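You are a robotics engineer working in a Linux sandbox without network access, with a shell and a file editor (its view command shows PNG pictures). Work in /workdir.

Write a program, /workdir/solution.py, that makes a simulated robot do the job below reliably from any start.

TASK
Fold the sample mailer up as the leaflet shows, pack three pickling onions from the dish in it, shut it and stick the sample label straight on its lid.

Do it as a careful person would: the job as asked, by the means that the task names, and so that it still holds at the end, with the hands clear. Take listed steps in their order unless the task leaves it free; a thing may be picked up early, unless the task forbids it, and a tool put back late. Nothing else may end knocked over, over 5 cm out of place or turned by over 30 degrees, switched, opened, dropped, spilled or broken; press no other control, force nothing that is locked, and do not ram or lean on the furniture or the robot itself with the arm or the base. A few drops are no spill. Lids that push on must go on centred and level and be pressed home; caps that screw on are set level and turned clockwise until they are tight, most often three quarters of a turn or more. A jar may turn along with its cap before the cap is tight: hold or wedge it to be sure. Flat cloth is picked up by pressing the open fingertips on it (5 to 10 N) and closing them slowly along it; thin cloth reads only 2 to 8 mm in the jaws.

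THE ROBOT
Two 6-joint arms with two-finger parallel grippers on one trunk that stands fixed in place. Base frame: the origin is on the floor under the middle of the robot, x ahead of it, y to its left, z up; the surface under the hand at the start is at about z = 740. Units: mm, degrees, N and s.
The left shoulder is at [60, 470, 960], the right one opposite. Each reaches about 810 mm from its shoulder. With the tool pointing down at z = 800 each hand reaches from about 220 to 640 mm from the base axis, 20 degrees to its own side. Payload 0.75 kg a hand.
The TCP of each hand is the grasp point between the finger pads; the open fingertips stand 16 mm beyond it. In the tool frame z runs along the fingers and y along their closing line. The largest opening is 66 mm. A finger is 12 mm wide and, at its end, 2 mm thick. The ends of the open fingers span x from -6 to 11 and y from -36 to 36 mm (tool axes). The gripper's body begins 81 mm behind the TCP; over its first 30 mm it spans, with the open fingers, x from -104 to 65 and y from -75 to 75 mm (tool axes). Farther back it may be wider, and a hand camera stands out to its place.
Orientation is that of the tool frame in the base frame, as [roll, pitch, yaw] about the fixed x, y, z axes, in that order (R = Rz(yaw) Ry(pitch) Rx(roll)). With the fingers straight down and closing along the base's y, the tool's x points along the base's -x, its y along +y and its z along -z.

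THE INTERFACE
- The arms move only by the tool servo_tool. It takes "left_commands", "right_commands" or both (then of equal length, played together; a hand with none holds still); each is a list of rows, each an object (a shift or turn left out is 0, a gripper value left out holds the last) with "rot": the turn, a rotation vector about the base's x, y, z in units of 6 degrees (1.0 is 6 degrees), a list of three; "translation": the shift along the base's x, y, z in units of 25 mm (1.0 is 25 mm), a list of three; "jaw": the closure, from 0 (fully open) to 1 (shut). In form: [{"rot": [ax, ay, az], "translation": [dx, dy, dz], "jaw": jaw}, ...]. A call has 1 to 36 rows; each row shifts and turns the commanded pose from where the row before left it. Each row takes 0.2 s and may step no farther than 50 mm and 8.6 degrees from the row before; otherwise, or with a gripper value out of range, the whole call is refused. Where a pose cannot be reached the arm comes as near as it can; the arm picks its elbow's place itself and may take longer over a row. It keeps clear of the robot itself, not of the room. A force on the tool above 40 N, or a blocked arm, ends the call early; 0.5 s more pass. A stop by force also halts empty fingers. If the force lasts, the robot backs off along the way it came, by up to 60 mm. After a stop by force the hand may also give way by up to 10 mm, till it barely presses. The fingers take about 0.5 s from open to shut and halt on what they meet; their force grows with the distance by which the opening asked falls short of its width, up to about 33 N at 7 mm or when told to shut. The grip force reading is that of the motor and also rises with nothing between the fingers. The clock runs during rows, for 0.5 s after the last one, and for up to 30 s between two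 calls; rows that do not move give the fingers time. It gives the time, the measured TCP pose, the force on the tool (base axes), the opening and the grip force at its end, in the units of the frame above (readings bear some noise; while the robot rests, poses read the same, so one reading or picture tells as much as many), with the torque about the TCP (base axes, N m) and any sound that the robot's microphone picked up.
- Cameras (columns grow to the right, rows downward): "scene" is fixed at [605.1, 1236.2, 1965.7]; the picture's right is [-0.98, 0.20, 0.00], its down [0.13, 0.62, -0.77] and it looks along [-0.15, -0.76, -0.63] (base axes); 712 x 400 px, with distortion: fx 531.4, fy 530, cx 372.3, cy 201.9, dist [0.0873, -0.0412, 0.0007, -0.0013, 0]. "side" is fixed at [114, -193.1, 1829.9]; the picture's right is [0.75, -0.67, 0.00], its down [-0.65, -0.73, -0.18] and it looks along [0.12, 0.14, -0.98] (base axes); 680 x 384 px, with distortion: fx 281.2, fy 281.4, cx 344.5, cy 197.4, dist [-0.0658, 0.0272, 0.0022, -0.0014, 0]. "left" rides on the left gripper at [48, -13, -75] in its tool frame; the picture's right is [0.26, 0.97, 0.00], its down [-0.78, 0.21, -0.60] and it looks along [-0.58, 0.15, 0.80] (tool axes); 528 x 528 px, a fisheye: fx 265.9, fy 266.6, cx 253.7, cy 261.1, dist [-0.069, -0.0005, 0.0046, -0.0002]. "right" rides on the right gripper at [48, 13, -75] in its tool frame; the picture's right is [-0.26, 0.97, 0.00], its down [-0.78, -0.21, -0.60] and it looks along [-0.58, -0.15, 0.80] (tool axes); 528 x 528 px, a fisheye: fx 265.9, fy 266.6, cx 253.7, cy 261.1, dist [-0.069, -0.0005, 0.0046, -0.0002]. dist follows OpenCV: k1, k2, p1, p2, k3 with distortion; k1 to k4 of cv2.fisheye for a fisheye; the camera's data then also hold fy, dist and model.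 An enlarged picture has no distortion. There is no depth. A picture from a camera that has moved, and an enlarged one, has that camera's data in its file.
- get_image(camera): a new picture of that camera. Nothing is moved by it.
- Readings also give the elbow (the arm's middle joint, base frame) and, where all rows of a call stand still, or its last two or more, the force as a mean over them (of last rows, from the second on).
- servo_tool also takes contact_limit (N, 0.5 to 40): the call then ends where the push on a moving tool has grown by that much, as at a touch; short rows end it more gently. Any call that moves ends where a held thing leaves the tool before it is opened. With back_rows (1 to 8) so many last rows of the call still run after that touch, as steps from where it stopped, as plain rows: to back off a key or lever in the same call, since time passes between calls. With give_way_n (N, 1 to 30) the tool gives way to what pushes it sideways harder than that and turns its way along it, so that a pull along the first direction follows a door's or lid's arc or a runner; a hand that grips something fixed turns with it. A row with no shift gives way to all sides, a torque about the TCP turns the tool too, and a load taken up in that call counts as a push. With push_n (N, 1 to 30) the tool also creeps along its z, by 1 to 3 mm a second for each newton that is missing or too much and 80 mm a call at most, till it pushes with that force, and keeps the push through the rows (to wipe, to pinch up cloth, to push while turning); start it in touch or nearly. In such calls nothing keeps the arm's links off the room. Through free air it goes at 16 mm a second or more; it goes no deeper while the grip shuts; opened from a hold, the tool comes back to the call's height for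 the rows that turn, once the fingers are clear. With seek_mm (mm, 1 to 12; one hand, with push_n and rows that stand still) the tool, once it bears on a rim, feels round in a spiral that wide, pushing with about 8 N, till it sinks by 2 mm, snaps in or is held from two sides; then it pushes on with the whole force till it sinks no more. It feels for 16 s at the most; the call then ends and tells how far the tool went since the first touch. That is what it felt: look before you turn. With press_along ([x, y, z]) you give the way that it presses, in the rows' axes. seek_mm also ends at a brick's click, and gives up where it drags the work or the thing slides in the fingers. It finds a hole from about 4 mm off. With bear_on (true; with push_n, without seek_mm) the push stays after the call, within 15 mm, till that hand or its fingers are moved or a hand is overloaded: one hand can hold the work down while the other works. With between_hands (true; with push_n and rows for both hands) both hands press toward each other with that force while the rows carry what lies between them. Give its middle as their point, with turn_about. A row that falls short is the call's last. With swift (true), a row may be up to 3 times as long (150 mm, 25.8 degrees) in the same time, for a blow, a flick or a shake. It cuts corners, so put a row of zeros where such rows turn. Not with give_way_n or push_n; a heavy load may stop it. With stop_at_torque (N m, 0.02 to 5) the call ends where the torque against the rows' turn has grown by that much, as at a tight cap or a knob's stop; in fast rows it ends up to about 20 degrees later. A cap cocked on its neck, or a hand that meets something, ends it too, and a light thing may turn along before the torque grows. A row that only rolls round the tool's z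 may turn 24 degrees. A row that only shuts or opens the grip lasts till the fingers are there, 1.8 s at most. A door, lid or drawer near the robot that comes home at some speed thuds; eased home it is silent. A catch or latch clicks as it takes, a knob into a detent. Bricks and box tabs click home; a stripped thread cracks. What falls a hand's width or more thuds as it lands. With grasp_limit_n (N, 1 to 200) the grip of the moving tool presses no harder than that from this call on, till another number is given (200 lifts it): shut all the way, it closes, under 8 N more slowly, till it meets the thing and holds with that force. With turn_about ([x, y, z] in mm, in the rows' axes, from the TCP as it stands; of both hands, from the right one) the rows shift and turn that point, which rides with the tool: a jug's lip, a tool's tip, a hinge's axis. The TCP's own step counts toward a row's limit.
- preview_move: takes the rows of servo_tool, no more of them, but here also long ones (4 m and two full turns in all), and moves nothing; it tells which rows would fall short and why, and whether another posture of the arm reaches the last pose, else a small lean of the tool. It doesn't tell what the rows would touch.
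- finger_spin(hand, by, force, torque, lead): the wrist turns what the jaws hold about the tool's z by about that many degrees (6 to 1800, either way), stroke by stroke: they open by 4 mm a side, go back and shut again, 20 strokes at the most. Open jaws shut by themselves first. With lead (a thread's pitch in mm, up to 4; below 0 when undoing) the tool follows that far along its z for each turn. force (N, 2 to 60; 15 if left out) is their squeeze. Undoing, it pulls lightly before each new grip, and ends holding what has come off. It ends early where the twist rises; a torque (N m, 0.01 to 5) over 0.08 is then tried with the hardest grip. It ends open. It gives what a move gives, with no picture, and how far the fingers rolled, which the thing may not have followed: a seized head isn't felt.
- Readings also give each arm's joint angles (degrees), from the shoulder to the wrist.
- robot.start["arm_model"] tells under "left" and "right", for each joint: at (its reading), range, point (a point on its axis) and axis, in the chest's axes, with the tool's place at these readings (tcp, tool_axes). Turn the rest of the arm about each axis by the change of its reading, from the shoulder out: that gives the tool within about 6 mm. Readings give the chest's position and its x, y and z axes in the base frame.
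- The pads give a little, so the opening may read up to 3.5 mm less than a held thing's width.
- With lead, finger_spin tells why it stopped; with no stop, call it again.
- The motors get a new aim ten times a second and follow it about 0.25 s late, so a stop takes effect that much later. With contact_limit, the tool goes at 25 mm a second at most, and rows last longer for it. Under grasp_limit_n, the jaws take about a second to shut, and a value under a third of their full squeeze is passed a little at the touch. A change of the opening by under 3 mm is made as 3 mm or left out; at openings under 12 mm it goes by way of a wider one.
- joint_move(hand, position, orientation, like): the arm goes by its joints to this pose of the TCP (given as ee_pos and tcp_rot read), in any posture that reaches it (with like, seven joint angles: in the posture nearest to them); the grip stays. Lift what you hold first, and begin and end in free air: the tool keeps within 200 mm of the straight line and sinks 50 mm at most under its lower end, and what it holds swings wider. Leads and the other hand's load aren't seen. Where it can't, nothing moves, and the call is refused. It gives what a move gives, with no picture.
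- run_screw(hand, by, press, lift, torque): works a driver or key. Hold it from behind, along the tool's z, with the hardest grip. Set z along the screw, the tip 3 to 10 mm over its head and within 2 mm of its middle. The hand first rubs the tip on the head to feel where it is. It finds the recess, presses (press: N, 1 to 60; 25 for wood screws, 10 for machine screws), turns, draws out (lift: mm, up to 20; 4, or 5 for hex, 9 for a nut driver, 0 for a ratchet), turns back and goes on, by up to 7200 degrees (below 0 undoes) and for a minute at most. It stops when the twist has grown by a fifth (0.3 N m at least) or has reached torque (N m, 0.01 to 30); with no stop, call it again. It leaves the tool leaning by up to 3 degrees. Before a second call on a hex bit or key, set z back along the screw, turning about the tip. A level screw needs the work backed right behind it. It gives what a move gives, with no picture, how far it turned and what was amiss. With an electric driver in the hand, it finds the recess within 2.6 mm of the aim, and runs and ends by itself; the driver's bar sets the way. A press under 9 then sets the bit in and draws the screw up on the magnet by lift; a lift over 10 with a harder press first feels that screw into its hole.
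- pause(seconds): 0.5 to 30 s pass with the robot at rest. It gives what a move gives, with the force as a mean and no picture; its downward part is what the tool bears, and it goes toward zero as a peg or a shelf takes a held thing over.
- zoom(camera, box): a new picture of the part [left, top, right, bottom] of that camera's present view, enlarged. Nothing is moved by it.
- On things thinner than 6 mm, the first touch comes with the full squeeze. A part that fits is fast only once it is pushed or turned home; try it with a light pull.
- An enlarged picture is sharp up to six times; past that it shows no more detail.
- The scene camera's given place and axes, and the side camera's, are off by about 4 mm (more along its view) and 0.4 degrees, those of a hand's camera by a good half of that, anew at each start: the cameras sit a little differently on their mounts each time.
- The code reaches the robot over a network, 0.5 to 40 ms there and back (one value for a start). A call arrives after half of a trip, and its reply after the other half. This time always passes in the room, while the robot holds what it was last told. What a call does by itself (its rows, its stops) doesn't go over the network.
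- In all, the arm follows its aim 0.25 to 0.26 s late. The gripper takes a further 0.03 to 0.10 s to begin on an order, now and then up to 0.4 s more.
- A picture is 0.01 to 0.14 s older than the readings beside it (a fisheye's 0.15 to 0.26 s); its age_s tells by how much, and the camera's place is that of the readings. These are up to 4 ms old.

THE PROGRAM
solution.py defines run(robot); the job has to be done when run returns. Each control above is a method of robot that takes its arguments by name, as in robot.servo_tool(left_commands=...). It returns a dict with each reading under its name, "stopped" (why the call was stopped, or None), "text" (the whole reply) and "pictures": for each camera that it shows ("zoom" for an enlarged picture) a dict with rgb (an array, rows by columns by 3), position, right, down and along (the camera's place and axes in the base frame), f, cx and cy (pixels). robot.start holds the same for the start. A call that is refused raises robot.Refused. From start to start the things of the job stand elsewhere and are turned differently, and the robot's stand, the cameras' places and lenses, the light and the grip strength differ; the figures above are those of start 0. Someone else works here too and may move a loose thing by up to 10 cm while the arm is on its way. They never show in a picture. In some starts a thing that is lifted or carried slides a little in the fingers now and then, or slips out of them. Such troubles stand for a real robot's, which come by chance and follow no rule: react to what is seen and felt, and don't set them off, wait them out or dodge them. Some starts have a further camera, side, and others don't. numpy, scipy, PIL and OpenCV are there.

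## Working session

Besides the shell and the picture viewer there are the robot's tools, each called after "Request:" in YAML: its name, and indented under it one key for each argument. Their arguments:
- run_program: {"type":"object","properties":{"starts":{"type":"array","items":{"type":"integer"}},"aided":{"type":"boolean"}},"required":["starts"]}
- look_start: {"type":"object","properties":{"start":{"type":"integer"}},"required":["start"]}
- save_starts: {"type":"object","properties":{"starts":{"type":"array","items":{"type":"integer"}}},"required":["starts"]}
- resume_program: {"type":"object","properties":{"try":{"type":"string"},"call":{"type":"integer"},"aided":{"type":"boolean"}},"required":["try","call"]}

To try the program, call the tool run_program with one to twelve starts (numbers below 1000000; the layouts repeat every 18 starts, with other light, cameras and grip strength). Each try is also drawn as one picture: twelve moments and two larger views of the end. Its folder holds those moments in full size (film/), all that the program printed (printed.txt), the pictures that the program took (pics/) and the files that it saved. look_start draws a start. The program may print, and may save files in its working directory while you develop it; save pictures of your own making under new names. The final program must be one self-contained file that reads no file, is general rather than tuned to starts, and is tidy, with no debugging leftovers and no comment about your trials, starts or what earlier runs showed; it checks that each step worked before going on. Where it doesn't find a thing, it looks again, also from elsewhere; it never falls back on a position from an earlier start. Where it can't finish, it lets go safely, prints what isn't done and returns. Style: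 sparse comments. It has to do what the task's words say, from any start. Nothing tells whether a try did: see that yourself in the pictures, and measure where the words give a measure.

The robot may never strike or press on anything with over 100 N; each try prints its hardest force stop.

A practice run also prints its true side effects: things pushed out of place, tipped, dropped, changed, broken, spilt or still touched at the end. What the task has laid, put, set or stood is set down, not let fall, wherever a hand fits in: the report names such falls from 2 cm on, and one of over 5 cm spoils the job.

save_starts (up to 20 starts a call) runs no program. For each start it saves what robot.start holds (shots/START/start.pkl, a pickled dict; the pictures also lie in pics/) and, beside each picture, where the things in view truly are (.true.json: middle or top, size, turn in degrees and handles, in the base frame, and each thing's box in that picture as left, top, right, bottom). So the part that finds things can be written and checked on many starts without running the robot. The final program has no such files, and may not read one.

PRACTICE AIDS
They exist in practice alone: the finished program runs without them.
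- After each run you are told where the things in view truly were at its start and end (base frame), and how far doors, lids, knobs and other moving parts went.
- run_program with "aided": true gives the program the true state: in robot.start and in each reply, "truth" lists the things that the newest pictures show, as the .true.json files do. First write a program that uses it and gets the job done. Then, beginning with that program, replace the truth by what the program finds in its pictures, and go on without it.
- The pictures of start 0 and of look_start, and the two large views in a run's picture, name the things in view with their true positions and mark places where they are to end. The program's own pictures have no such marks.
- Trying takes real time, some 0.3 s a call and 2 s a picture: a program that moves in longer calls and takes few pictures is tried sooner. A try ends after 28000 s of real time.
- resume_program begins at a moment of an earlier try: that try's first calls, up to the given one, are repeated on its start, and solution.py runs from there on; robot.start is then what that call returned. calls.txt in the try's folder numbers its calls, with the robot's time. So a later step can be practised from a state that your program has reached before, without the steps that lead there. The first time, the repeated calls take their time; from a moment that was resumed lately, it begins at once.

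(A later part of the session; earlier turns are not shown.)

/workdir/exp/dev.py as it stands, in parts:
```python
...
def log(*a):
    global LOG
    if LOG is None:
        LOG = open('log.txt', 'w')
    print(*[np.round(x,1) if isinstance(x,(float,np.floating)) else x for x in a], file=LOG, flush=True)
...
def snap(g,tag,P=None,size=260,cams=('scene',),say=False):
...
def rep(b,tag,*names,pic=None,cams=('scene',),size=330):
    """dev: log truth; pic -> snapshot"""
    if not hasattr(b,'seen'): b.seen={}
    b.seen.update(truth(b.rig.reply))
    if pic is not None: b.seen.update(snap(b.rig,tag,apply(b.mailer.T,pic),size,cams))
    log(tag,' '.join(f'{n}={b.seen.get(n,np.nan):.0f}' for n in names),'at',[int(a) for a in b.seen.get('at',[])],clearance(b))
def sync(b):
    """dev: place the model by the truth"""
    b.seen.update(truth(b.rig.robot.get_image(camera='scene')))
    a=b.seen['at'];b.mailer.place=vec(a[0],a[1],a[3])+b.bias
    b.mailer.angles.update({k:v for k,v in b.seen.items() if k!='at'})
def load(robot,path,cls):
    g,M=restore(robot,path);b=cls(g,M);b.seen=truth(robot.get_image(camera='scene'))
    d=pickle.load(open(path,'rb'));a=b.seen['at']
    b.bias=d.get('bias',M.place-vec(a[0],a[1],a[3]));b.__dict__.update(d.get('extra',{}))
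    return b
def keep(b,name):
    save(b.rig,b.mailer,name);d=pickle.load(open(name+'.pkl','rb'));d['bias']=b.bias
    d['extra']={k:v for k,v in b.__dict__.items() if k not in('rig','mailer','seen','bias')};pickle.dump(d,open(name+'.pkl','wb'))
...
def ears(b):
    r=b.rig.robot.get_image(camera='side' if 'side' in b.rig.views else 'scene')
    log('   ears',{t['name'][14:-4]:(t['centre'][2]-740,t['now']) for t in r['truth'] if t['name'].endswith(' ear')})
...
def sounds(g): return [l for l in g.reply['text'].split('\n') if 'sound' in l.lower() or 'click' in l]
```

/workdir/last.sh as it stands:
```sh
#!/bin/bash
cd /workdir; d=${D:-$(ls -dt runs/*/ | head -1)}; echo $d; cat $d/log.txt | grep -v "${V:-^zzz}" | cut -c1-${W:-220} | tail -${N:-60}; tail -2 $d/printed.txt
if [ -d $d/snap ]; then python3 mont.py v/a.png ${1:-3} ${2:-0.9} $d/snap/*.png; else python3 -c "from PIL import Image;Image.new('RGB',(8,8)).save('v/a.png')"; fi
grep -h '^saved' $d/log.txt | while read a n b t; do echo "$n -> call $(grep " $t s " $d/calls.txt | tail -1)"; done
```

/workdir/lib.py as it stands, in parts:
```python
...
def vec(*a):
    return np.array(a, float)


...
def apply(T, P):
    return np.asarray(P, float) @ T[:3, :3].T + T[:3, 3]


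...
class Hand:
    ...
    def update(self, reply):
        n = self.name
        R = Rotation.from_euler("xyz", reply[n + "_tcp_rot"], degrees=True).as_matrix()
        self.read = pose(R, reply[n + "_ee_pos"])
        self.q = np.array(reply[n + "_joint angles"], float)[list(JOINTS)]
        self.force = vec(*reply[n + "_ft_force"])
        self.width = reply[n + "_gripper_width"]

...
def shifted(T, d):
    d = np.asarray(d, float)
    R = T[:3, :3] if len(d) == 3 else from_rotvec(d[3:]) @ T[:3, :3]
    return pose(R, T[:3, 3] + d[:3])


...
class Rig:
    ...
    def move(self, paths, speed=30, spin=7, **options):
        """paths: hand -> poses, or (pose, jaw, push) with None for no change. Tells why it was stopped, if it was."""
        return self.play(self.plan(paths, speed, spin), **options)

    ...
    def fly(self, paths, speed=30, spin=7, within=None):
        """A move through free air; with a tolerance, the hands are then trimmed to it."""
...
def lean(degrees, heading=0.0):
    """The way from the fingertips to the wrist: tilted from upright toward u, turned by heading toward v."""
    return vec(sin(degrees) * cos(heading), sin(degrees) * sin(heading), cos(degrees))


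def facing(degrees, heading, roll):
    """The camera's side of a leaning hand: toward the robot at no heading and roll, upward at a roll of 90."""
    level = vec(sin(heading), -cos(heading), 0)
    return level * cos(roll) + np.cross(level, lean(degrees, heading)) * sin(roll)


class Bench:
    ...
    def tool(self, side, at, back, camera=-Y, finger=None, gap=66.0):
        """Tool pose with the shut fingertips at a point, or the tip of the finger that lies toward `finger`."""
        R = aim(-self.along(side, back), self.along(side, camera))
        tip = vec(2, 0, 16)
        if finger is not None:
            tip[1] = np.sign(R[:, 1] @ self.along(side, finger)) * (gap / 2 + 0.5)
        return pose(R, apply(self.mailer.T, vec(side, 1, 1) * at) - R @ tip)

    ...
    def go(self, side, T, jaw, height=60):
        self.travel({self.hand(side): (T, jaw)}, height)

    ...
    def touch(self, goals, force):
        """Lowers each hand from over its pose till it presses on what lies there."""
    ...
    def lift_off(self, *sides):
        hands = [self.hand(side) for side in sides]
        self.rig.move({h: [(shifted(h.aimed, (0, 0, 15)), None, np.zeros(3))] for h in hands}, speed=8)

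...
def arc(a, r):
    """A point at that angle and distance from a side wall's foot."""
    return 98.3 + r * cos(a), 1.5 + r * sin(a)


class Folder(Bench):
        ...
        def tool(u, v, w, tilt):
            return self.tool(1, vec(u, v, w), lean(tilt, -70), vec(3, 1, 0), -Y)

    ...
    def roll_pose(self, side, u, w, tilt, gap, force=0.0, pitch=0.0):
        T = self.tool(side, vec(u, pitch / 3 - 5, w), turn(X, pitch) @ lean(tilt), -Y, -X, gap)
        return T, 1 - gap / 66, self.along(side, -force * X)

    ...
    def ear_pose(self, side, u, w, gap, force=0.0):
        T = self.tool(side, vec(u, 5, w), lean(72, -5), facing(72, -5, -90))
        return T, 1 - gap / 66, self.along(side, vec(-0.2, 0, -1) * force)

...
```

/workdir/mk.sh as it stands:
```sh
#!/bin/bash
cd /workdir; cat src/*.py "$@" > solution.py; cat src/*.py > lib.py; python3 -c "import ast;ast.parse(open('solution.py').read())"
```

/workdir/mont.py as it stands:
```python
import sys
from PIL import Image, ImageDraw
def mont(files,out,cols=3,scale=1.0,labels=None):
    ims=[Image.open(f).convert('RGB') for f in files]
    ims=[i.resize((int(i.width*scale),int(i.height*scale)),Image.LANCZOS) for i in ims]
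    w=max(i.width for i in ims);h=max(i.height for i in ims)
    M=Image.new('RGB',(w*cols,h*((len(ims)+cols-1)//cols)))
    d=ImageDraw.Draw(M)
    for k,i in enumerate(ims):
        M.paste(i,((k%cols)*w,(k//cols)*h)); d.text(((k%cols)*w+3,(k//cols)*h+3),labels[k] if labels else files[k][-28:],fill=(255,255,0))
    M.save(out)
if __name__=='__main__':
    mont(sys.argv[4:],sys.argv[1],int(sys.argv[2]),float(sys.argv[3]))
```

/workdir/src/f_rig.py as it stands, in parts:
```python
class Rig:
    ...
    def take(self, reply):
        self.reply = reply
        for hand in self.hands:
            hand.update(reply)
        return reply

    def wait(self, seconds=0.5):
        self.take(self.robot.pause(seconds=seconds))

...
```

Request:
resume_program:
  try: "076_start7"
  call: 318
  aided: true

```text
start 7: the program ran to its end; ended at 487 s after 20 calls; force stops 0; side effects: ship box left inner is still touched; ship box right front ear is still touched; ship box right back ear is still touched; picture: runs/077_start7/film.png
truly, at the start (base frame, mm): sample mailer middle [338.0, -23.0, 741.0], turned -60.0 degrees; pickling onion middle [272.0, 278.0, 764.0], turned -90.0 degrees; sample mailer inside top [341.0, -21.0, 743.0], turned -60.0 degrees; pickling onion middle [348.0, 272.0, 765.0], turned -90.0 degrees; pickling onion middle [424.0, 277.0, 763.0], turned -90.0 degrees; sample label middle [338.0, -425.0, 815.0], turned -69.0 degrees; sample mailer front wall middle [261.0, -67.0, 741.0], turned to 0.0 degrees (shut 90.0, open 0.0); sample mailer right outer wall middle [403.0, -136.0, 741.0], turned to -0.0 degrees (shut 90.0, open 0.0); sample mailer right front ear middle [322.0, -170.0, 741.0], turned to -0.0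 degrees (shut 90.0, open 0.0); dish middle [348.0, 277.0, 749.0], turned -90.0 degrees; sample mailer right wall top middle [421.0, -167.0, 741.0], turned to 0.0 degrees (shut 90.0, open 0.0); sample mailer left back ear middle [353.0, 125.0, 741.0], turned to 0.0 degrees (shut 90.0, open 0.0); sample mailer left lid wing middle [435.0, 162.0, 741.0], turned to 0.0 degrees (shut 90.0, open 0.0); sample mailer back wall middle [415.0, 22.0, 741.0], turned to -0.0 degrees (shut 90.0, open 0.0); sample mailer right back ear middle [473.0, -83.0, 741.0], turned to 0.0 degrees (shut 90.0, open 0.0); sample mailer right inner wall middle [439.0, -198.0, 741.0], turned to 0.0 degrees (shut 90.0, open 0.0)
truly, at the end (base frame, mm): sample mailer middle [423.0, -72.0, 741.0], turned -80.0 degrees; pickling onion middle [272.0, 278.0, 764.0], turned -90.0 degrees; sample mailer inside top [427.0, -71.0, 743.0], turned -80.0 degrees; pickling onion middle [350.0, 256.0, 761.0], turned -105.0 degrees; pickling onion middle [424.0, 277.0, 763.0], turned -90.0 degrees; sample label middle [338.0, -425.0, 815.0], turned -69.0 degrees; sample mailer left inner wall middle [409.0, 5.0, 784.0], turned to 109.8 degrees (shut 90.0, open 0.0); sample mailer left outer wall middle [405.0, 25.0, 774.0], turned to 89.8 degrees (shut 90.0, open 0.0); sample mailer left wall top middle [405.0, 23.0, 809.0], turned to 40.4 degrees (shut 90.0, open 0.0); sample mailer left front ear middle [375.0, 16.0, 772.0], turned to 89.5 degrees (shut 90.0, open 0.0); sample mailer left back ear middle [436.0, 27.0, 772.0], turned to 89.5 degrees (shut 90.0, open 0.0); sample mailer right back ear middle [471.0, -162.0, 772.0], turned to 84.6 degrees (shut 90.0, open 0.0); sample mailer right front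 ear middle [410.0, -174.0, 772.0], turned to 81.9 degrees (shut 90.0, open 0.0); sample mailer right lid wing middle [492.0, -172.0, 862.0], turned to 10.6 degrees (shut 90.0, open 0.0); sample mailer right outer wall middle [446.0, -201.0, 742.0], turned to 0.1 degrees (shut 90.0, open 0.0); sample mailer left lid wing middle [457.0, 47.0, 862.0], turned to -2.4 degrees (shut 90.0, open 0.0)
truly, parts that move: sample mailer front wall turns from 90 (shut) to 0 (open) degrees: 0 at the start, 0 to 92.5 on the way, 92.4 at the end; sample mailer right outer wall turns from 90 (shut) to 0 (open) degrees: -0 at the start, -0 to 1.5 on the way, 0.1 at the end; sample mailer right front ear turns from 90 (shut) to 0 (open) degrees: -0 at the start, -0 to 81.9 on the way, 81.9 at the end; sample mailer right wall top turns from 90 (shut) to 0 (open) degrees: 0 at the start, 0 to 0.4 on the way, 0.3 at the end; sample mailer left back ear turns from 90 (shut) to 0 (open) degrees: 0 at the start, 0 to 90.2 on the way, 89.5 at the end; sample mailer left lid wing turns from 90 (shut) to 0 (open) degrees: 0 at the start, -3.8 to 0 on the way, -2.4 at the end; sample mailer back wall turns from 90 (shut) to 0 (open) degrees: -0 at the start, -0 to 92.4 on the way, 91.4 at the end; sample mailer right back ear turns from 90 (shut) to 0 (open) degrees: 0 at the start, 0 to 84.6 on the way, 84.6 at the end
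```

```bash
cd /workdir && V=touch W=110 ./last.sh 3 0.7
```

```text
runs/077_start7/
out w 30 g 0.0 err [-1.1  0.2  0.7][] outerL=31 topL=7 innerL=33 at [423, -72, 741, -80, 0] r:rail-wingR 4
[154.  48.  38.] w 30 g 0.1 err [-0.4 -0.6  0.3][] outerL=40 topL=7 innerL=34 at [423, -72, 741, -80, 0] r:rai
[134.  64.  38.] w 45 g 0.0 err [-0.5 -0.8 -1.2][] outerL=59 topL=7 innerL=32 at [423, -72, 742, -80, 0] r:rai
[111.  72.  35.] w 58 g 0.0 err [-0.7 -0.3  2. ][] outerL=79 topL=7 innerL=31 at [423, -72, 741, -80, 0] r:rai
[97 73 35] w 58 g 0.1 err [ 0.9 -0.3  2.4][] outerL=90 topL=8 innerL=30 at [423, -72, 741, -80, 0] r:rail-wing
[93 72 35] w 57 g 0.1 err [ 0.1 -0.1  3. ][] outerL=90 topL=20 innerL=37 at [423, -72, 741, -80, 0] r:rail-win
[90 70 33] w 58 g 0.1 err [ 3.5 -1.   7.5][] outerL=90 topL=20 innerL=48 at [423, -72, 741, -80, 0] r:rail-win
[86 66 30] w 58 g 0.1 err [ 5.6 -2.4  9.5][] outerL=90 topL=24 innerL=63 at [423, -72, 741, -80, 0] r:rail-win
[80 60 22] w 45 g 1.2 err [ 7.7 -2.6  9.7][] outerL=90 topL=32 innerL=74 at [423, -72, 741, -80, 0] r:rail-win
[76 50 12] w 33 g 1.3 err [ 5.7 -4.2  5.9][] outerL=89 topL=31 innerL=103 at [423, -72, 741, -80, 0] r:rail-wi
[78 40  6] w 23 g 0.9 err [ 3.6 -3.5  3.9][] outerL=90 topL=28 innerL=126 at [423, -72, 741, -80, 0] l:lump-tu
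pinch w 14 g 13.4 err [ 4.  -3.2 10.3][] outerL=90 topL=39 innerL=129 at [423, -72, 741, -80, 0] l:lump-tuck 8
down w 9 g 14.5 err [ 1.1 -4.   0.4][] outerL=90 topL=55 innerL=123 at [423, -72, 741, -80, 0] l:lump-tuck 10 
saved s10 t 485.5
open w 42 g 0.9 err [ 3.2 -4.1  2. ][] outerL=90 topL=40 innerL=110 at [423, -72, 741, -80, 0] l:lump-tuck 11 
s10 -> call 337 485.5 s servo_tool
```

```bash
cd /workdir && cat > exp/e20.py <<'E'

def run(robot):
    b=load(robot,'/workdir/runs/076_start7/s9.pkl',Folder);g=b.rig;L,R=g.hands;sync(b)
    N=('outerL','topL','innerL')
    def at(u,w,tilt,gap=58,f=0,pitch=0,down=0):
        T,j,F=b.roll_pose(-1,u,w,tilt,gap,f,pitch);return T,j,F-down*Z
    def say(tag):
        rep(b,tag+' w %.0f g %.1f err %s'%(L.width,g.reply.get('left_grasp_force'),b.mailer.T[:3,:3].T@(L.T-L.aimed)[:3,3])+str(sounds(g)),*N)
    g.fly({L:[at(195,60,38,30),at(*arc(28,88),38,30)]},within=1.5)
    g.move({L:[at(*p) for p in ((*arc(40,74),38,30,1),(*arc(60,74),38,45,1),(*arc(80,74),33,58,2),(97,75,30,58,3))]},speed=4,spin=4);say('up')
    for p in ((93,74,30,58,3,0,2),(90,71,30,58,3,0,4),(88,67,28,58,2,5,5),(87,63,25,58,1,10,5),(86,58,20,58,0,16,4),(84,50,14,40,0,24,2),(80,40,6,24,0,26)):
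        g.move({L:[at(*p)]*2},speed=3,spin=4);say(str(np.round(p[:3])))
    g.move({L:[at(86,32,0,13,0,26)]*3+[at(91,28,0,4,0,26)]*6},speed=4,grasp_limit_n=15);say('pinch')
    g.move({L:[(at(91,22,0,4,0,26)[0],None,-12*Z)]*2},speed=3);say('down')
    keep(b,'s10')
    g.move({L:[b.roll_pose(-1,70,34,0,42,0,26)]*3},speed=5,grasp_limit_n=200);say('open')
E
./mk.sh exp/dev.py exp/e20.py
```

```text
(no output)
```

Request:
resume_program:
  try: "076_start7"
  call: 318
  aided: true

```text
start 7: the program ran to its end; ended at 483 s after 16 calls; force stops 0; side effects: ship box left inner is still touched; ship box right front ear is still touched; ship box right back ear is still touched; picture: runs/078_start7/film.png
truly, at the start (base frame, mm): sample mailer middle [338.0, -23.0, 741.0], turned -60.0 degrees; pickling onion middle [272.0, 278.0, 764.0], turned -90.0 degrees; sample mailer inside top [341.0, -21.0, 743.0], turned -60.0 degrees; pickling onion middle [348.0, 272.0, 765.0], turned -90.0 degrees; pickling onion middle [424.0, 277.0, 763.0], turned -90.0 degrees; sample label middle [338.0, -425.0, 815.0], turned -69.0 degrees; sample mailer front wall middle [261.0, -67.0, 741.0], turned to 0.0 degrees (shut 90.0, open 0.0); sample mailer right outer wall middle [403.0, -136.0, 741.0], turned to -0.0 degrees (shut 90.0, open 0.0); sample mailer right front ear middle [322.0, -170.0, 741.0], turned to -0.0 degrees (shut 90.0, open 0.0); dish middle [348.0, 277.0, 749.0], turned -90.0 degrees; sample mailer right wall top middle [421.0, -167.0, 741.0], turned to 0.0 degrees (shut 90.0, open 0.0); sample mailer left back ear middle [353.0, 125.0, 741.0], turned to 0.0 degrees (shut 90.0, open 0.0); sample mailer left lid wing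 middle [435.0, 162.0, 741.0], turned to 0.0 degrees (shut 90.0, open 0.0); sample mailer back wall middle [415.0, 22.0, 741.0], turned to -0.0 degrees (shut 90.0, open 0.0); sample mailer right back ear middle [473.0, -83.0, 741.0], turned to 0.0 degrees (shut 90.0, open 0.0); sample mailer right inner wall middle [439.0, -198.0, 741.0], turned to 0.0 degrees (shut 90.0, open 0.0)
truly, at the end (base frame, mm): sample mailer middle [421.0, -69.0, 741.0], turned -79.0 degrees; pickling onion middle [272.0, 278.0, 764.0], turned -90.0 degrees; sample mailer inside top [425.0, -68.0, 743.0], turned -79.0 degrees; pickling onion middle [350.0, 256.0, 761.0], turned -105.0 degrees; pickling onion middle [424.0, 277.0, 763.0], turned -90.0 degrees; sample label middle [338.0, -425.0, 815.0], turned -69.0 degrees; sample mailer left inner wall middle [407.0, 7.0, 783.0], turned to 89.4 degrees (shut 90.0, open 0.0); sample mailer left outer wall middle [403.0, 28.0, 774.0], turned to 89.3 degrees (shut 90.0, open 0.0); sample mailer left wall top middle [403.0, 26.0, 808.0], turned to 60.2 degrees (shut 90.0, open 0.0); sample mailer left front ear middle [373.0, 19.0, 772.0], turned to 89.5 degrees (shut 90.0, open 0.0); sample mailer left back ear middle [434.0, 30.0, 772.0], turned to 89.5 degrees (shut 90.0, open 0.0); sample mailer right back ear middle [469.0, -159.0, 772.0], turned to 83.5 degrees (shut 90.0, open 0.0); sample mailer right front ear middle [408.0, -172.0, 772.0], turned to 80.2 degrees (shut 90.0, open 0.0); sample mailer right lid wing middle [490.0, -169.0, 862.0], turned to 10.6 degrees (shut 90.0, open 0.0); sample mailer right outer wall middle [445.0, -198.0, 742.0], turned to 0.5 degrees (shut 90.0, open 0.0); sample mailer left lid wing middle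 [455.0, 50.0, 862.0], turned to -1.7 degrees (shut 90.0, open 0.0)
truly, parts that move: sample mailer front wall turns from 90 (shut) to 0 (open) degrees: 0 at the start, 0 to 92.5 on the way, 92.4 at the end; sample mailer right outer wall turns from 90 (shut) to 0 (open) degrees: -0 at the start, -0 to 0.5 on the way, 0.5 at the end; sample mailer right front ear turns from 90 (shut) to 0 (open) degrees: -0 at the start, -0 to 80.2 on the way, 80.2 at the end; sample mailer right wall top turns from 90 (shut) to 0 (open) degrees: 0 at the start, 0 to 0 on the way, 0 at the end; sample mailer left back ear turns from 90 (shut) to 0 (open) degrees: 0 at the start, 0 to 90.1 on the way, 89.5 at the end; sample mailer left lid wing turns from 90 (shut) to 0 (open) degrees: 0 at the start, -3.7 to 0 on the way, -1.7 at the end; sample mailer back wall turns from 90 (shut) to 0 (open) degrees: -0 at the start, -0 to 92.4 on the way, 91.3 at the end; sample mailer right back ear turns from 90 (shut) to 0 (open) degrees: 0 at the start, 0 to 83.5 on the way, 83.5 at the end
```

```bash
cd /workdir && V=touch W=110 ./last.sh 3 0.7
```

```text
runs/078_start7/
up w 58 g 0.0 err [-0.2 -0.3  0.8][] outerL=89 topL=8 innerL=32 at [423, -72, 741, -80, 0] r:rail-wingR 3
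[93 74 30] w 58 g 0.0 err [-2.  -0.4  2. ][] outerL=90 topL=10 innerL=33 at [423, -72, 741, -80, 0] r:rail-win
[90 71 30] w 58 g 0.2 err [-1.7 -0.2  3.7][] outerL=90 topL=25 innerL=42 at [423, -72, 741, -80, 0] r:rail-win
[88 67 28] w 58 g 0.0 err [-0.1 -1.6  4.1][] outerL=90 topL=62 innerL=32 at [423, -72, 741, -80, 0] r:rail-win
[87 63 25] w 58 g 0.1 err [ 2.  -2.3  8. ][] outerL=90 topL=66 innerL=29 at [423, -72, 741, -80, 0] r:rail-win
[86 58 20] w 59 g 2.3 err [ 5.7 -3.1  3.7][] outerL=90 topL=67 innerL=69 at [423, -72, 741, -80, 0] r:rail-win
[84 50 14] w 40 g 1.2 err [ 3.9 -5.8 -0.1][] outerL=88 topL=73 innerL=78 at [422, -70, 741, -80, 0] r:rail-win
[80 40  6] w 24 g 0.5 err [ 2.1 -3.4  1.2][] outerL=88 topL=69 innerL=86 at [421, -69, 741, -79, 0] l:lump-tuc
pinch w 8 g 16.5 err [-2.3 -0.3  3.8][] outerL=90 topL=69 innerL=111 at [421, -69, 741, -80, 0] l:lump-tuck 5 
down w 9 g 17.8 err [-2.3  0.7  4.8][] outerL=90 topL=69 innerL=111 at [421, -69, 741, -80, 0] l:lump-tuck 7 r
saved s10 t 481.8
open w 42 g 0.6 err [ 1.2 -4.1  1. ][] outerL=89 topL=60 innerL=89 at [421, -69, 741, -79, 0] l:lump-tuck 12 r
s10 -> call 333 481.8 s servo_tool
```

```bash
cd /workdir; cat > exp/e22.py <<'E'

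def run(robot):
    b=load(robot,'/workdir/runs/078_start7/s10.pkl',Folder);g=b.rig;L,R=g.hands;sync(b)
    N=('outerL','topL','innerL','front','back')
    def at(u,w,tilt,gap=58,f=0,pitch=0,down=0):
        T,j,F=b.roll_pose(-1,u,w,tilt,gap,f,pitch);return T,j,F-down*Z
    def say(tag):
        rep(b,tag+' w %.0f g %.1f err %s'%(L.width,g.reply.get('left_grasp_force'),b.mailer.T[:3,:3].T@(L.T-L.aimed)[:3,3])+str(sounds(g)),*N)
    g.move({L:[at(80,40,6,24,0,26)]*2},speed=4,grasp_limit_n=200);say('loose')
    g.move({R:[b.ear_pose(1,58,70,50,8),b.ear_pose(1,62,90,50)]},speed=4);say('Roff');ears(b)
    g.move({L:[at(86,32,0,13,0,26)]*3},speed=4,grasp_limit_n=15);say('13')
    g.move({L:[at(91,28,0,4,0,26)]*6},speed=4,grasp_limit_n=15);say('pinch')
    g.move({L:[(at(91,22,0,4,0,26)[0],None,-12*Z)]*2},speed=3);say('down');ears(b)
    g.move({L:[(at(91,16,0,4,0,26)[0],None,-18*Z)]*2},speed=3);say('down')
    keep(b,'s10')
    g.move({L:[b.roll_pose(-1,70,34,0,42,0,26)]*3},speed=5,grasp_limit_n=200);say('open')
E
./mk.sh exp/dev.py exp/e22.py
```

```text
(no output)
```

Request:
resume_program:
  try: "078_start7"
  call: 333
  aided: true

```text
start 7: the program ran to its end; ended at 495 s after 12 calls; force stops 0; side effects: ship box left side is still touched; ship box left inner is still touched; ship box right front ear is still touched; picture: runs/079_start7/film.png
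truly, at the start (base frame, mm): sample mailer middle [338.0, -23.0, 741.0], turned -60.0 degrees; pickling onion middle [272.0, 278.0, 764.0], turned -90.0 degrees; sample mailer inside top [341.0, -21.0, 743.0], turned -60.0 degrees; pickling onion middle [348.0, 272.0, 765.0], turned -90.0 degrees; pickling onion middle [424.0, 277.0, 763.0], turned -90.0 degrees; sample label middle [338.0, -425.0, 815.0], turned -69.0 degrees; sample mailer front wall middle [261.0, -67.0, 741.0], turned to 0.0 degrees (shut 90.0, open 0.0); sample mailer right outer wall middle [403.0, -136.0, 741.0], turned to -0.0 degrees (shut 90.0, open 0.0); sample mailer right front ear middle [322.0, -170.0, 741.0], turned to -0.0 degrees (shut 90.0, open 0.0); dish middle [348.0, 277.0, 749.0], turned -90.0 degrees; sample mailer right wall top middle [421.0, -167.0, 741.0], turned to 0.0 degrees (shut 90.0, open 0.0); sample mailer left back ear middle [353.0, 125.0, 741.0], turned to 0.0 degrees (shut 90.0, open 0.0); sample mailer left lid wing middle [435.0, 162.0, 741.0], turned to 0.0 degrees (shut 90.0, open 0.0); sample mailer back wall middle [415.0, 22.0, 741.0], turned to -0.0 degrees (shut 90.0, open 0.0); sample mailer right back ear middle [473.0, -83.0, 741.0], turned to 0.0 degrees (shut 90.0, open 0.0); sample mailer right inner wall middle [439.0, -198.0, 741.0], turned to 0.0 degrees (shut 90.0, open 0.0)
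truly, at the end (base frame, mm): sample mailer middle [417.0, -54.0, 757.0], turned -80.0 degrees; pickling onion middle [272.0, 278.0, 764.0], turned -90.0 degrees; sample mailer inside top [421.0, -53.0, 758.0], turned -80.0 degrees; pickling onion middle [350.0, 256.0, 761.0], turned -105.0 degrees; pickling onion middle [424.0, 277.0, 763.0], turned -90.0 degrees; sample label middle [338.0, -425.0, 815.0], turned -69.0 degrees; sample mailer left inner wall middle [411.0, 22.0, 803.0], turned to 93.1 degrees (shut 90.0, open 0.0); sample mailer left outer wall middle [405.0, 44.0, 793.0], turned to 87.8 degrees (shut 90.0, open 0.0); sample mailer left wall top middle [411.0, 42.0, 827.0], turned to 54.2 degrees (shut 90.0, open 0.0); sample mailer left back ear middle [442.0, 46.0, 789.0], turned to 89.1 degrees (shut 90.0, open 0.0); sample mailer right front ear middle [403.0, -161.0, 793.0], turned to 73.7 degrees (shut 90.0, open 0.0); sample mailer right back ear middle [476.0, -151.0, 781.0], turned to 66.6 degrees (shut 90.0, open 0.0); sample mailer right lid wing middle [521.0, -152.0, 861.0], turned to 10.6 degrees (shut 90.0, open 0.0); sample mailer right outer wall middle [438.0, -183.0, 752.0], turned to 0.4 degrees (shut 90.0, open 0.0); sample mailer front wall middle [362.0, -64.0, 798.0], turned to 81.9 degrees (shut 90.0, open 0.0); sample mailer back wall middle [481.0, -44.0, 780.0], turned to 81.9 degrees (shut 90.0, open 0.0)
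truly, parts that move: sample mailer front wall turns from 90 (shut) to 0 (open) degrees: 0 at the start, 0 to 92.5 on the way, 81.9 at the end; sample mailer right outer wall turns from 90 (shut) to 0 (open) degrees: -0 at the start, -0.2 to 1.1 on the way, 0.4 at the end; sample mailer right front ear turns from 90 (shut) to 0 (open) degrees: -0 at the start, -0 to 81.1 on the way, 73.7 at the end; sample mailer right wall top turns from 90 (shut) to 0 (open) degrees: 0 at the start, 0 to 0 on the way, 0 at the end; sample mailer left back ear turns from 90 (shut) to 0 (open) degrees: 0 at the start, 0 to 90.1 on the way, 89.1 at the end; sample mailer left lid wing turns from 90 (shut) to 0 (open) degrees: 0 at the start, -3.7 to 0 on the way, -1.4 at the end; sample mailer back wall turns from 90 (shut) to 0 (open) degrees: -0 at the start, -0 to 92.4 on the way, 81.9 at the end; sample mailer right back ear turns from 90 (shut) to 0 (open) degrees: 0 at the start, 0 to 83.7 on the way, 66.6 at the end
```

```bash
cd /workdir && V=touch W=130 ./last.sh 3 0.7
```

```text
runs/079_start7/
loose w 24 g 0.8 err [ 1.1 -4.3  1.3][] outerL=89 topL=61 innerL=102 front=nan back=91 at [420, -69, 742, -79, 0] l:lump-tuck 11 r
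Roff w 24 g 1.1 err [ 0.3 -1.8  2.6][] outerL=88 topL=58 innerL=97 front=nan back=91 at [420, -64, 742, -80, 0] l:lump-tuck 9 r:ra
   ears {'left back': (35.0, 89.2), 'right back': (35.0, 67.4), 'right front': (35.0, 74.5)}
13 w 11 g 2.2 err [ 0.2 -1.   1.8][] outerL=90 topL=66 innerL=111 front=nan back=91 at [422, -68, 741, -81, 0] l:lump-tuck 7 r:rai
pinch w 8 g 12.9 err [ 2.1 -1.5  4.4][] outerL=90 topL=66 innerL=114 front=nan back=91 at [423, -70, 741, -80, 0] l:lump-tuck 9 r:
down w 9 g 13.4 err [ 1.2 -2.7  2. ][] outerL=90 topL=71 innerL=109 front=83 back=91 at [422, -69, 742, -80, 0] l:lump-tuck 9 r:ra
   ears {'left back': (35.0, 89.5), 'right front': (35.0, 74.0), 'right back': (35.0, 66.9)}
down w 9 g 13.5 err [-1.9 -5.8 -7.7][] outerL=90 topL=74 innerL=106 front=83 back=91 at [421, -66, 742, -79, 0] l:lump-lid 11 r:ra
saved s10 t 492.8
open w 42 g 0.9 err [-0.5 -3.3 -0.2][] outerL=88 topL=54 innerL=93 front=82 back=82 at [417, -53, 757, -80, 9] r:rail-wingR 10
s10 -> call 344 492.8 s servo_tool
```

```bash
cd /workdir && cat > exp/e20.py <<'E'

def run(robot):
    b=load(robot,'/workdir/runs/076_start7/s9.pkl',Folder);g=b.rig;L,R=g.hands;sync(b)
    N=('outerL','topL','innerL','front','back')
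    def at(u,w,tilt,gap=58,f=0,pitch=0,down=0):
        T,j,F=b.roll_pose(-1,u,w,tilt,gap,f,pitch);return T,j,F-down*Z
    def say(tag):
        rep(b,tag+' w %.0f g %.1f err %s'%(L.width,g.reply.get('left_grasp_force'),b.mailer.T[:3,:3].T@(L.T-L.aimed)[:3,3])+str(sounds(g)),*N)
    g.fly({L:[at(195,60,38,30),at(*arc(28,88),38,30)]},within=1.5);sync(b);say('out')
    g.move({R:[(R.aimed,1-40/66,R.push*0.6)]*3},speed=3);sync(b);say('eased %.0f'%R.width)
    g.move({L:[at(*p) for p in ((*arc(40,74),38,30,1),(*arc(60,74),38,45,1),(*arc(80,74),33,58,2),(97,75,30,58,3))]},speed=4,spin=4);say('up')
    for p in ((93,74,30,58,3,0,2),(90,71,30,58,3,0,4),(88,67,28,58,2,5,5),(87,63,25,58,1,10,5),(86,58,20,58,0,16,4),(84,50,14,40,0,24,2),(80,40,6,24,0,26)):
        g.move({L:[at(*p)]*2},speed=3,spin=4);say(str(np.round(p[:3])))
    g.move({L:[at(86,32,0,13,0,26)]*3+[at(91,28,0,4,0,26)]*6},speed=4,grasp_limit_n=15);say('pinch')
    g.move({L:[(at(91,22,0,4,0,26)[0],None,-12*Z)]*2},speed=3);say('down')
    keep(b,'s10')
    g.move({L:[b.roll_pose(-1,85,24,0,22,0,26)]*4},speed=5,grasp_limit_n=200);say('open')
    g.move({L:[b.roll_pose(-1,70,24,0,50,0,26)]*3},speed=5);say('open')
E
./mk.sh exp/dev.py exp/e20.py
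```

```text
(no output)
```

Request:
resume_program:
  try: "076_start7"
  call: 318
  aided: true

```text
start 7: the program ran to its end; ended at 489 s after 23 calls; force stops 0; side effects: ship box left inner is still touched; ship box right front ear is still touched; ship box right back ear is still touched; picture: runs/080_start7/film.png
truly, at the start (base frame, mm): sample mailer middle [338.0, -23.0, 741.0], turned -60.0 degrees; pickling onion middle [272.0, 278.0, 764.0], turned -90.0 degrees; sample mailer inside top [341.0, -21.0, 743.0], turned -60.0 degrees; pickling onion middle [348.0, 272.0, 765.0], turned -90.0 degrees; pickling onion middle [424.0, 277.0, 763.0], turned -90.0 degrees; sample label middle [338.0, -425.0, 815.0], turned -69.0 degrees; sample mailer front wall middle [261.0, -67.0, 741.0], turned to 0.0 degrees (shut 90.0, open 0.0); sample mailer right outer wall middle [403.0, -136.0, 741.0], turned to -0.0 degrees (shut 90.0, open 0.0); sample mailer right front ear middle [322.0, -170.0, 741.0], turned to -0.0 degrees (shut 90.0, open 0.0); dish middle [348.0, 277.0, 749.0], turned -90.0 degrees; sample mailer right wall top middle [421.0, -167.0, 741.0], turned to 0.0 degrees (shut 90.0, open 0.0); sample mailer left back ear middle [353.0, 125.0, 741.0], turned to 0.0 degrees (shut 90.0, open 0.0); sample mailer left lid wing middle [435.0, 162.0, 741.0], turned to 0.0 degrees (shut 90.0, open 0.0); sample mailer back wall middle [415.0, 22.0, 741.0], turned to -0.0 degrees (shut 90.0, open 0.0); sample mailer right back ear middle [473.0, -83.0, 741.0], turned to 0.0 degrees (shut 90.0, open 0.0); sample mailer right inner wall middle [439.0, -198.0, 741.0], turned to 0.0 degrees (shut 90.0, open 0.0)
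truly, at the end (base frame, mm): sample mailer middle [423.0, -62.0, 741.0], turned -83.0 degrees; pickling onion middle [272.0, 278.0, 764.0], turned -90.0 degrees; sample mailer inside top [427.0, -62.0, 743.0], turned -83.0 degrees; pickling onion middle [350.0, 256.0, 761.0], turned -105.0 degrees; pickling onion middle [424.0, 277.0, 763.0], turned -90.0 degrees; sample label middle [338.0, -425.0, 815.0], turned -69.0 degrees; sample mailer left inner wall middle [413.0, 13.0, 781.0], turned to 63.2 degrees (shut 90.0, open 0.0); sample mailer left outer wall middle [410.0, 36.0, 774.0], turned to 88.2 degrees (shut 90.0, open 0.0); sample mailer left front ear middle [379.0, 28.0, 773.0], turned to 89.4 degrees (shut 90.0, open 0.0); sample mailer left wall top middle [410.0, 34.0, 807.0], turned to 85.3 degrees (shut 90.0, open 0.0); sample mailer left back ear middle [444.0, 37.0, 774.0], turned to 89.3 degrees (shut 90.0, open 0.0); sample mailer right front ear middle [402.0, -172.0, 773.0], turned to 63.5 degrees (shut 90.0, open 0.0); sample mailer right back ear middle [472.0, -163.0, 774.0], turned to 63.2 degrees (shut 90.0, open 0.0); sample mailer right lid wing middle [496.0, -164.0, 862.0], turned to 11.1 degrees (shut 90.0, open 0.0); sample mailer right outer wall middle [440.0, -192.0, 742.0], turned to 0.6 degrees (shut 90.0, open 0.0); sample mailer front wall middle [366.0, -69.0, 774.0], turned to 89.0 degrees (shut 90.0, open 0.0)
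truly, parts that move: sample mailer front wall turns from 90 (shut) to 0 (open) degrees: 0 at the start, 0 to 92.5 on the way, 89 at the end; sample mailer right outer wall turns from 90 (shut) to 0 (open) degrees: -0 at the start, -0 to 0.6 on the way, 0.6 at the end; sample mailer right front ear turns from 90 (shut) to 0 (open) degrees: -0 at the start, -0 to 80.2 on the way, 63.5 at the end; sample mailer right wall top turns from 90 (shut) to 0 (open) degrees: 0 at the start, 0 to 0 on the way, 0 at the end; sample mailer left back ear turns from 90 (shut) to 0 (open) degrees: 0 at the start, 0 to 90.1 on the way, 89.3 at the end; sample mailer left lid wing turns from 90 (shut) to 0 (open) degrees: 0 at the start, -0.4 to 0 on the way, -0.4 at the end; sample mailer back wall turns from 90 (shut) to 0 (open) degrees: -0 at the start, -0 to 92.4 on the way, 86.7 at the end; sample mailer right back ear turns from 90 (shut) to 0 (open) degrees: 0 at the start, 0 to 81.7 on the way, 63.2 at the end
```

```bash
cd /workdir && V=touch W=105 ./last.sh 3 0.7
```

```text
runs/080_start7/
out w 30 g 0.1 err [-0.9  0.2  0.3][] outerL=31 topL=7 innerL=33 front=92 back=92 at [423, -72, 741, -80,
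eased 40 w 30 g 0.0 err [-0.6  0.1  0.4][] outerL=29 topL=7 innerL=32 front=90 back=87 at [423, -72, 741,
up w 58 g 0.0 err [ 1.2 -1.3  1.3][] outerL=90 topL=8 innerL=34 front=90 back=87 at [423, -73, 741, -80, 
[93 74 30] w 58 g 0.2 err [ 1.  -0.9  1.6][] outerL=90 topL=17 innerL=40 front=90 back=87 at [423, -73, 7
[90 71 30] w 58 g 0.0 err [ 2.  -0.6  2.1][] outerL=90 topL=45 innerL=42 front=90 back=87 at [423, -73, 7
[88 67 28] w 58 g 2.1 err [ 2.1 -3.2 -1.4][] outerL=85 topL=79 innerL=46 front=90 back=87 at [423, -73, 7
[87 63 25] w 59 g 2.1 err [ 3.3 -4.7 -1. ][] outerL=87 topL=79 innerL=60 front=90 back=87 at [423, -73, 7
[86 58 20] w 58 g 1.9 err [ 5.3 -6.   0.9][] outerL=88 topL=81 innerL=62 front=90 back=87 at [423, -73, 7
[84 50 14] w 40 g 1.3 err [ 3.5 -6.3 -1.6][] outerL=88 topL=82 innerL=62 front=90 back=87 at [421, -64, 7
[80 40  6] w 24 g 2.8 err [-2.1  1.   0.5][] outerL=90 topL=88 innerL=65 front=90 back=87 at [424, -62, 7
pinch w 19 g 13.9 err [0.7 2.5 9.7][] outerL=90 topL=92 innerL=70 front=89 back=87 at [425, -66, 741, -83
down w 20 g 16.4 err [ 0.9  2.6 13. ][] outerL=90 topL=92 innerL=70 front=89 back=87 at [425, -66, 741, -
saved s10 t 485.9
open w 23 g 5.7 err [ 0.3 -4.  -1.4][] outerL=89 topL=90 innerL=74 front=89 back=87 at [423, -62, 742, -8
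open w 50 g 0.9 err [ 1.  -3.3  0.6][] outerL=88 topL=85 innerL=63 front=89 back=87 at [423, -62, 741, -8
s10 -> call 339 485.9 s servo_tool
```

```bash
cd /workdir; cat > exp/e22.py <<'E'

def run(robot):
    b=load(robot,'/workdir/runs/080_start7/s10.pkl',Folder);g=b.rig;L,R=g.hands;sync(b)
    N=('outerL','topL','innerL','front','back')
    def at(u,w,tilt,gap=58,f=0,pitch=0,down=0):
        T,j,F=b.roll_pose(-1,u,w,tilt,gap,f,pitch);return T,j,F-down*Z
    def say(tag):
        rep(b,tag+' w %.0f g %.1f err %s'%(L.width,g.reply.get('left_grasp_force'),b.mailer.T[:3,:3].T@(L.T-L.aimed)[:3,3])+str(sounds(g)),*N)
    g.move({L:[at(72,35,0,36,0,26),at(58,25,0,48,0,26),at(56,16,0,48,0,26)]},speed=4,grasp_limit_n=200);say('loose')
    for gap in (38,28,20,13,4):
        g.move({L:[at(100-gap-(gap<9)*5,16,0,gap,0,26)]*4},speed=4,grasp_limit_n=25);say(str(gap))
    g.move({L:[(at(91,12,0,4,0,26)[0],None,-8*Z)]*2},speed=3);say('down');ears(b)
    keep(b,'s10')
    g.move({L:[at(85,16,0,22,0,26)]*4},speed=5,grasp_limit_n=200);say('open')
    g.move({L:[at(70,16,0,50,0,26)]*3},speed=5);say('open')
E
./mk.sh exp/dev.py exp/e22.py
```

```text
(no output)
```

Request:
resume_program:
  try: "080_start7"
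  call: 339
  aided: true

```text
start 7: the program ran to its end; ended at 502 s after 14 calls; force stops 0; side effects: ship box right front ear is still touched; ship box right back ear is still touched; picture: runs/081_start7/film.png
truly, at the start (base frame, mm): sample mailer middle [338.0, -23.0, 741.0], turned -60.0 degrees; pickling onion middle [272.0, 278.0, 764.0], turned -90.0 degrees; sample mailer inside top [341.0, -21.0, 743.0], turned -60.0 degrees; pickling onion middle [348.0, 272.0, 765.0], turned -90.0 degrees; pickling onion middle [424.0, 277.0, 763.0], turned -90.0 degrees; sample label middle [338.0, -425.0, 815.0], turned -69.0 degrees; sample mailer front wall middle [261.0, -67.0, 741.0], turned to 0.0 degrees (shut 90.0, open 0.0); sample mailer right outer wall middle [403.0, -136.0, 741.0], turned to -0.0 degrees (shut 90.0, open 0.0); sample mailer right front ear middle [322.0, -170.0, 741.0], turned to -0.0 degrees (shut 90.0, open 0.0); dish middle [348.0, 277.0, 749.0], turned -90.0 degrees; sample mailer right wall top middle [421.0, -167.0, 741.0], turned to 0.0 degrees (shut 90.0, open 0.0); sample mailer left back ear middle [353.0, 125.0, 741.0], turned to 0.0 degrees (shut 90.0, open 0.0); sample mailer left lid wing middle [435.0, 162.0, 741.0], turned to 0.0 degrees (shut 90.0, open 0.0); sample mailer back wall middle [415.0, 22.0, 741.0], turned to -0.0 degrees (shut 90.0, open 0.0); sample mailer right back ear middle [473.0, -83.0, 741.0], turned to 0.0 degrees (shut 90.0, open 0.0); sample mailer right inner wall middle [439.0, -198.0, 741.0], turned to 0.0 degrees (shut 90.0, open 0.0)
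truly, at the end (base frame, mm): sample mailer middle [424.0, -65.0, 742.0], turned -83.0 degrees; pickling onion middle [272.0, 278.0, 764.0], turned -90.0 degrees; sample mailer inside top [428.0, -64.0, 743.0], turned -83.0 degrees; pickling onion middle [350.0, 256.0, 761.0], turned -105.0 degrees; pickling onion middle [424.0, 277.0, 763.0], turned -90.0 degrees; sample label middle [338.0, -425.0, 815.0], turned -69.0 degrees; sample mailer left outer wall middle [412.0, 33.0, 775.0], turned to 89.7 degrees (shut 90.0, open 0.0); sample mailer left inner wall middle [413.0, 26.0, 777.0], turned to 104.1 degrees (shut 90.0, open 0.0); sample mailer left back ear middle [444.0, 33.0, 774.0], turned to 89.5 degrees (shut 90.0, open 0.0); sample mailer left wall top middle [412.0, 29.0, 808.0], turned to 75.1 degrees (shut 90.0, open 0.0); sample mailer right front ear middle [402.0, -175.0, 773.0], turned to 63.4 degrees (shut 90.0, open 0.0); sample mailer right back ear middle [472.0, -167.0, 773.0], turned to 59.7 degrees (shut 90.0, open 0.0); sample mailer right lid wing middle [492.0, -168.0, 862.0], turned to 12.9 degrees (shut 90.0, open 0.0); sample mailer right outer wall middle [440.0, -195.0, 742.0], turned to 0.7 degrees (shut 90.0, open 0.0); sample mailer front wall middle [367.0, -72.0, 774.0], turned to 88.1 degrees (shut 90.0, open 0.0); sample mailer back wall middle [481.0, -58.0, 775.0], turned to 88.5 degrees (shut 90.0, open 0.0)
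truly, parts that move: sample mailer front wall turns from 90 (shut) to 0 (open) degrees: 0 at the start, 0 to 92.5 on the way, 88.1 at the end; sample mailer right outer wall turns from 90 (shut) to 0 (open) degrees: -0 at the start, -0 to 1.3 on the way, 0.7 at the end; sample mailer right front ear turns from 90 (shut) to 0 (open) degrees: -0 at the start, -0 to 80.2 on the way, 63.4 at the end; sample mailer right wall top turns from 90 (shut) to 0 (open) degrees: 0 at the start, 0 to 0 on the way, 0 at the end; sample mailer left back ear turns from 90 (shut) to 0 (open) degrees: 0 at the start, 0 to 90.1 on the way, 89.5 at the end; sample mailer left lid wing turns from 90 (shut) to 0 (open) degrees: 0 at the start, -0.4 to 0 on the way, -0.4 at the end; sample mailer back wall turns from 90 (shut) to 0 (open) degrees: -0 at the start, -0 to 92.4 on the way, 88.5 at the end; sample mailer right back ear turns from 90 (shut) to 0 (open) degrees: 0 at the start, 0 to 81.7 on the way, 59.7 at the end
```

```bash
cd /workdir && V=touch W=150 ./last.sh 3 0.7
```

```text
runs/081_start7/
loose w 48 g 0.5 err [ 1.3 -2.   0.4][] outerL=88 topL=84 innerL=60 front=89 back=nan at [423, -64, 741, -83, 0] r:rail-wingR 1
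38 w 38 g 0.4 err [-0.7 -3.6 -4. ][] outerL=88 topL=85 innerL=70 front=89 back=nan at [422, -64, 742, -82, 0] r:rail-wingR 0
28 w 26 g 1.2 err [ 0.8 -3.3 -2.3][] outerL=89 topL=89 innerL=75 front=89 back=86 at [423, -65, 743, -83, 1] r:rail-wingR 1
20 w 21 g 4.5 err [ 1.5 -2.2 -0.8][] outerL=89 topL=79 innerL=90 front=89 back=86 at [423, -64, 744, -83, 1] r:rail-wingR 1
STOP stopped in row 4 (left hand): the held thing left the tool; the comman
13 w 13 g 0.0 err [-0.1 -0.7 -0.2][] outerL=90 topL=69 innerL=109 front=89 back=86 at [424, -65, 743, -83, 1] r:rail-wingR 3
4 w 8 g 23.4 err [-0.2 -1.1 -0.2][] outerL=90 topL=71 innerL=109 front=89 back=86 at [424, -65, 743, -83, 1] r:rail-wingR 3
down w 8 g 23.7 err [-0.1 -1.1  1.3][] outerL=90 topL=72 innerL=108 front=88 back=86 at [424, -65, 741, -83, 0] r:rail-wingR 2
   ears {'left back': (33.0, 89.6), 'right front': (33.0, 63.9), 'right back': (33.0, 60.1)}
saved s10 t 499.2
open w 22 g 0.0 err [-0.8 -2.8 -3.9][] outerL=90 topL=75 innerL=104 front=88 back=88 at [424, -65, 742, -83, 0] r:rail-wingR 3
open w 50 g 0.0 err [-0.5 -1.5 -1.6][] outerL=90 topL=75 innerL=104 front=88 back=88 at [424, -65, 742, -83, 0] r:rail-wingR 3
s10 -> call 351 499.2 s get_image
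```

```bash
cd /workdir; python3 - <<'E'
p='src/f_rig.py';s=open(p).read()
s=s.replace('''        self.reply = reply
        for hand in self.hands:
            hand.update(reply)
''','''        self.reply = reply
        heard(reply)
        for hand in self.hands:
            hand.update(reply)
''');open(p,'w').write(s)
E
cat >> exp/dev.py <<'E'
def heard(r):
    for l in r.get('text','').split('\n'):
        if not l.startswith(('left','right','time','chest','stopped','truth')) and l.strip() and not l.startswith(('[','{',' ')): log('HEARD',l[:150],[k for k in r if not k.startswith(('left','right','chest'))])
E
cat > exp/e22.py <<'E'

def run(robot):
    b=load(robot,'/workdir/runs/081_start7/s10.pkl',Folder);g=b.rig;L,R=g.hands;sync(b)
    N=('outerL','topL','innerL','front','back')
    def at(u,w,tilt,gap=58,f=0,pitch=0,down=0):
        T,j,F=b.roll_pose(-1,u,w,tilt,gap,f,pitch);return T,j,F-down*Z
    def say(tag):
        rep(b,tag+' w %.0f g %.1f err %s'%(L.width,g.reply.get('left_grasp_force'),b.mailer.T[:3,:3].T@(L.T-L.aimed)[:3,3]),*N)
    g.move({L:[at(80,16,0,32,0,26)]*4+[at(80,95,0,32,0,26)]},speed=8,grasp_limit_n=200);say('open')
    g.move({R:[b.ear_pose(1,62,90,50),b.ear_pose(1,150,110,50)]},speed=8);sync(b);say('Roff');keep(b,'s11')
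    T=b.tool(-1,vec(80,0,68),lean(72,-5),facing(72,-5,-90))
    b.go(-1,shifted(T,(0,0,22)),1-30/66,120);say('over')
    b.touch({L:T},8);say('8')
    g.move({L:[(T,None,-18*Z)]*2});say('18')
    g.move({L:[(T,None,-24*Z)]*2});say('24');snap(g,'p',apply(b.mailer.T,(-60,0,50)),220)
    b.lift_off(-1);say('off');g.wait(10);sync(b);say('later')
E
./mk.sh exp/dev.py exp/e22.py
```

```text
(no output)
```

Request:
resume_program:
  try: "081_start7"
  call: 351
  aided: true

```text
start 7: the program ran to its end; ended at 540 s after 22 calls; force stops 0; side effects: none; picture: runs/082_start7/film.png
truly, at the start (base frame, mm): sample mailer middle [338.0, -23.0, 741.0], turned -60.0 degrees; pickling onion middle [272.0, 278.0, 764.0], turned -90.0 degrees; sample mailer inside top [341.0, -21.0, 743.0], turned -60.0 degrees; pickling onion middle [348.0, 272.0, 765.0], turned -90.0 degrees; pickling onion middle [424.0, 277.0, 763.0], turned -90.0 degrees; sample label middle [338.0, -425.0, 815.0], turned -69.0 degrees; sample mailer front wall middle [261.0, -67.0, 741.0], turned to 0.0 degrees (shut 90.0, open 0.0); sample mailer right outer wall middle [403.0, -136.0, 741.0], turned to -0.0 degrees (shut 90.0, open 0.0); sample mailer right front ear middle [322.0, -170.0, 741.0], turned to -0.0 degrees (shut 90.0, open 0.0); dish middle [348.0, 277.0, 749.0], turned -90.0 degrees; sample mailer right wall top middle [421.0, -167.0, 741.0], turned to 0.0 degrees (shut 90.0, open 0.0); sample mailer left back ear middle [353.0, 125.0, 741.0], turned to 0.0 degrees (shut 90.0, open 0.0); sample mailer left lid wing middle [435.0, 162.0, 741.0], turned to 0.0 degrees (shut 90.0, open 0.0); sample mailer back wall middle [415.0, 22.0, 741.0], turned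 to -0.0 degrees (shut 90.0, open 0.0); sample mailer right back ear middle [473.0, -83.0, 741.0], turned to 0.0 degrees (shut 90.0, open 0.0); sample mailer right inner wall middle [439.0, -198.0, 741.0], turned to 0.0 degrees (shut 90.0, open 0.0)
truly, at the end (base frame, mm): sample mailer middle [423.0, -64.0, 742.0], turned -84.0 degrees; pickling onion middle [272.0, 278.0, 764.0], turned -90.0 degrees; sample mailer inside top [427.0, -63.0, 743.0], turned -84.0 degrees; pickling onion middle [350.0, 256.0, 761.0], turned -105.0 degrees; pickling onion middle [424.0, 277.0, 763.0], turned -90.0 degrees; sample label middle [338.0, -425.0, 815.0], turned -69.0 degrees; sample mailer left wall top middle [413.0, 31.0, 806.0], turned to 95.0 degrees (shut 90.0, open 0.0); sample mailer left lid wing middle [473.0, 53.0, 861.0], turned to -0.4 degrees (shut 90.0, open 0.0); sample mailer left inner wall middle [413.0, 28.0, 774.0], turned to 85.4 degrees (shut 90.0, open 0.0); sample mailer left outer wall middle [412.0, 34.0, 774.0], turned to 89.6 degrees (shut 90.0, open 0.0); sample mailer left front ear middle [380.0, 27.0, 774.0], turned to 89.5 degrees (shut 90.0, open 0.0); sample mailer left back ear middle [445.0, 34.0, 774.0], turned to 89.5 degrees (shut 90.0, open 0.0); sample mailer right lid wing middle [492.0, -167.0, 862.0], turned to 12.9 degrees (shut 90.0, open 0.0); sample mailer right back ear middle [472.0, -167.0, 774.0], turned to 57.6 degrees (shut 90.0, open 0.0); sample mailer right front ear middle [400.0, -173.0, 774.0], turned to 63.7 degrees (shut 90.0, open 0.0); sample mailer lid middle [485.0, -57.0, 861.0], turned to -0.1 degrees (shut 90.0, open 0.0)
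truly, parts that move: sample mailer front wall turns from 90 (shut) to 0 (open) degrees: 0 at the start, 0 to 89.3 on the way, 82.8 at the end; sample mailer right outer wall turns from 90 (shut) to 0 (open) degrees: -0 at the start, -0 to 1.3 on the way, 0.7 at the end; sample mailer right front ear turns from 90 (shut) to 0 (open) degrees: -0 at the start, -0 to 68.6 on the way, 63.7 at the end; sample mailer right wall top turns from 90 (shut) to 0 (open) degrees: 0 at the start, 0 to 0.3 on the way, 0.2 at the end; sample mailer left back ear turns from 90 (shut) to 0 (open) degrees: 0 at the start, 0 to 90 on the way, 89.5 at the end; sample mailer left lid wing turns from 90 (shut) to 0 (open) degrees: 0 at the start, -0.4 to 0 on the way, -0.4 at the end; sample mailer back wall turns from 90 (shut) to 0 (open) degrees: -0 at the start, -0 to 86.2 on the way, 84.2 at the end; sample mailer right back ear turns from 90 (shut) to 0 (open) degrees: 0 at the start, 0 to 69.8 on the way, 57.6 at the end
```

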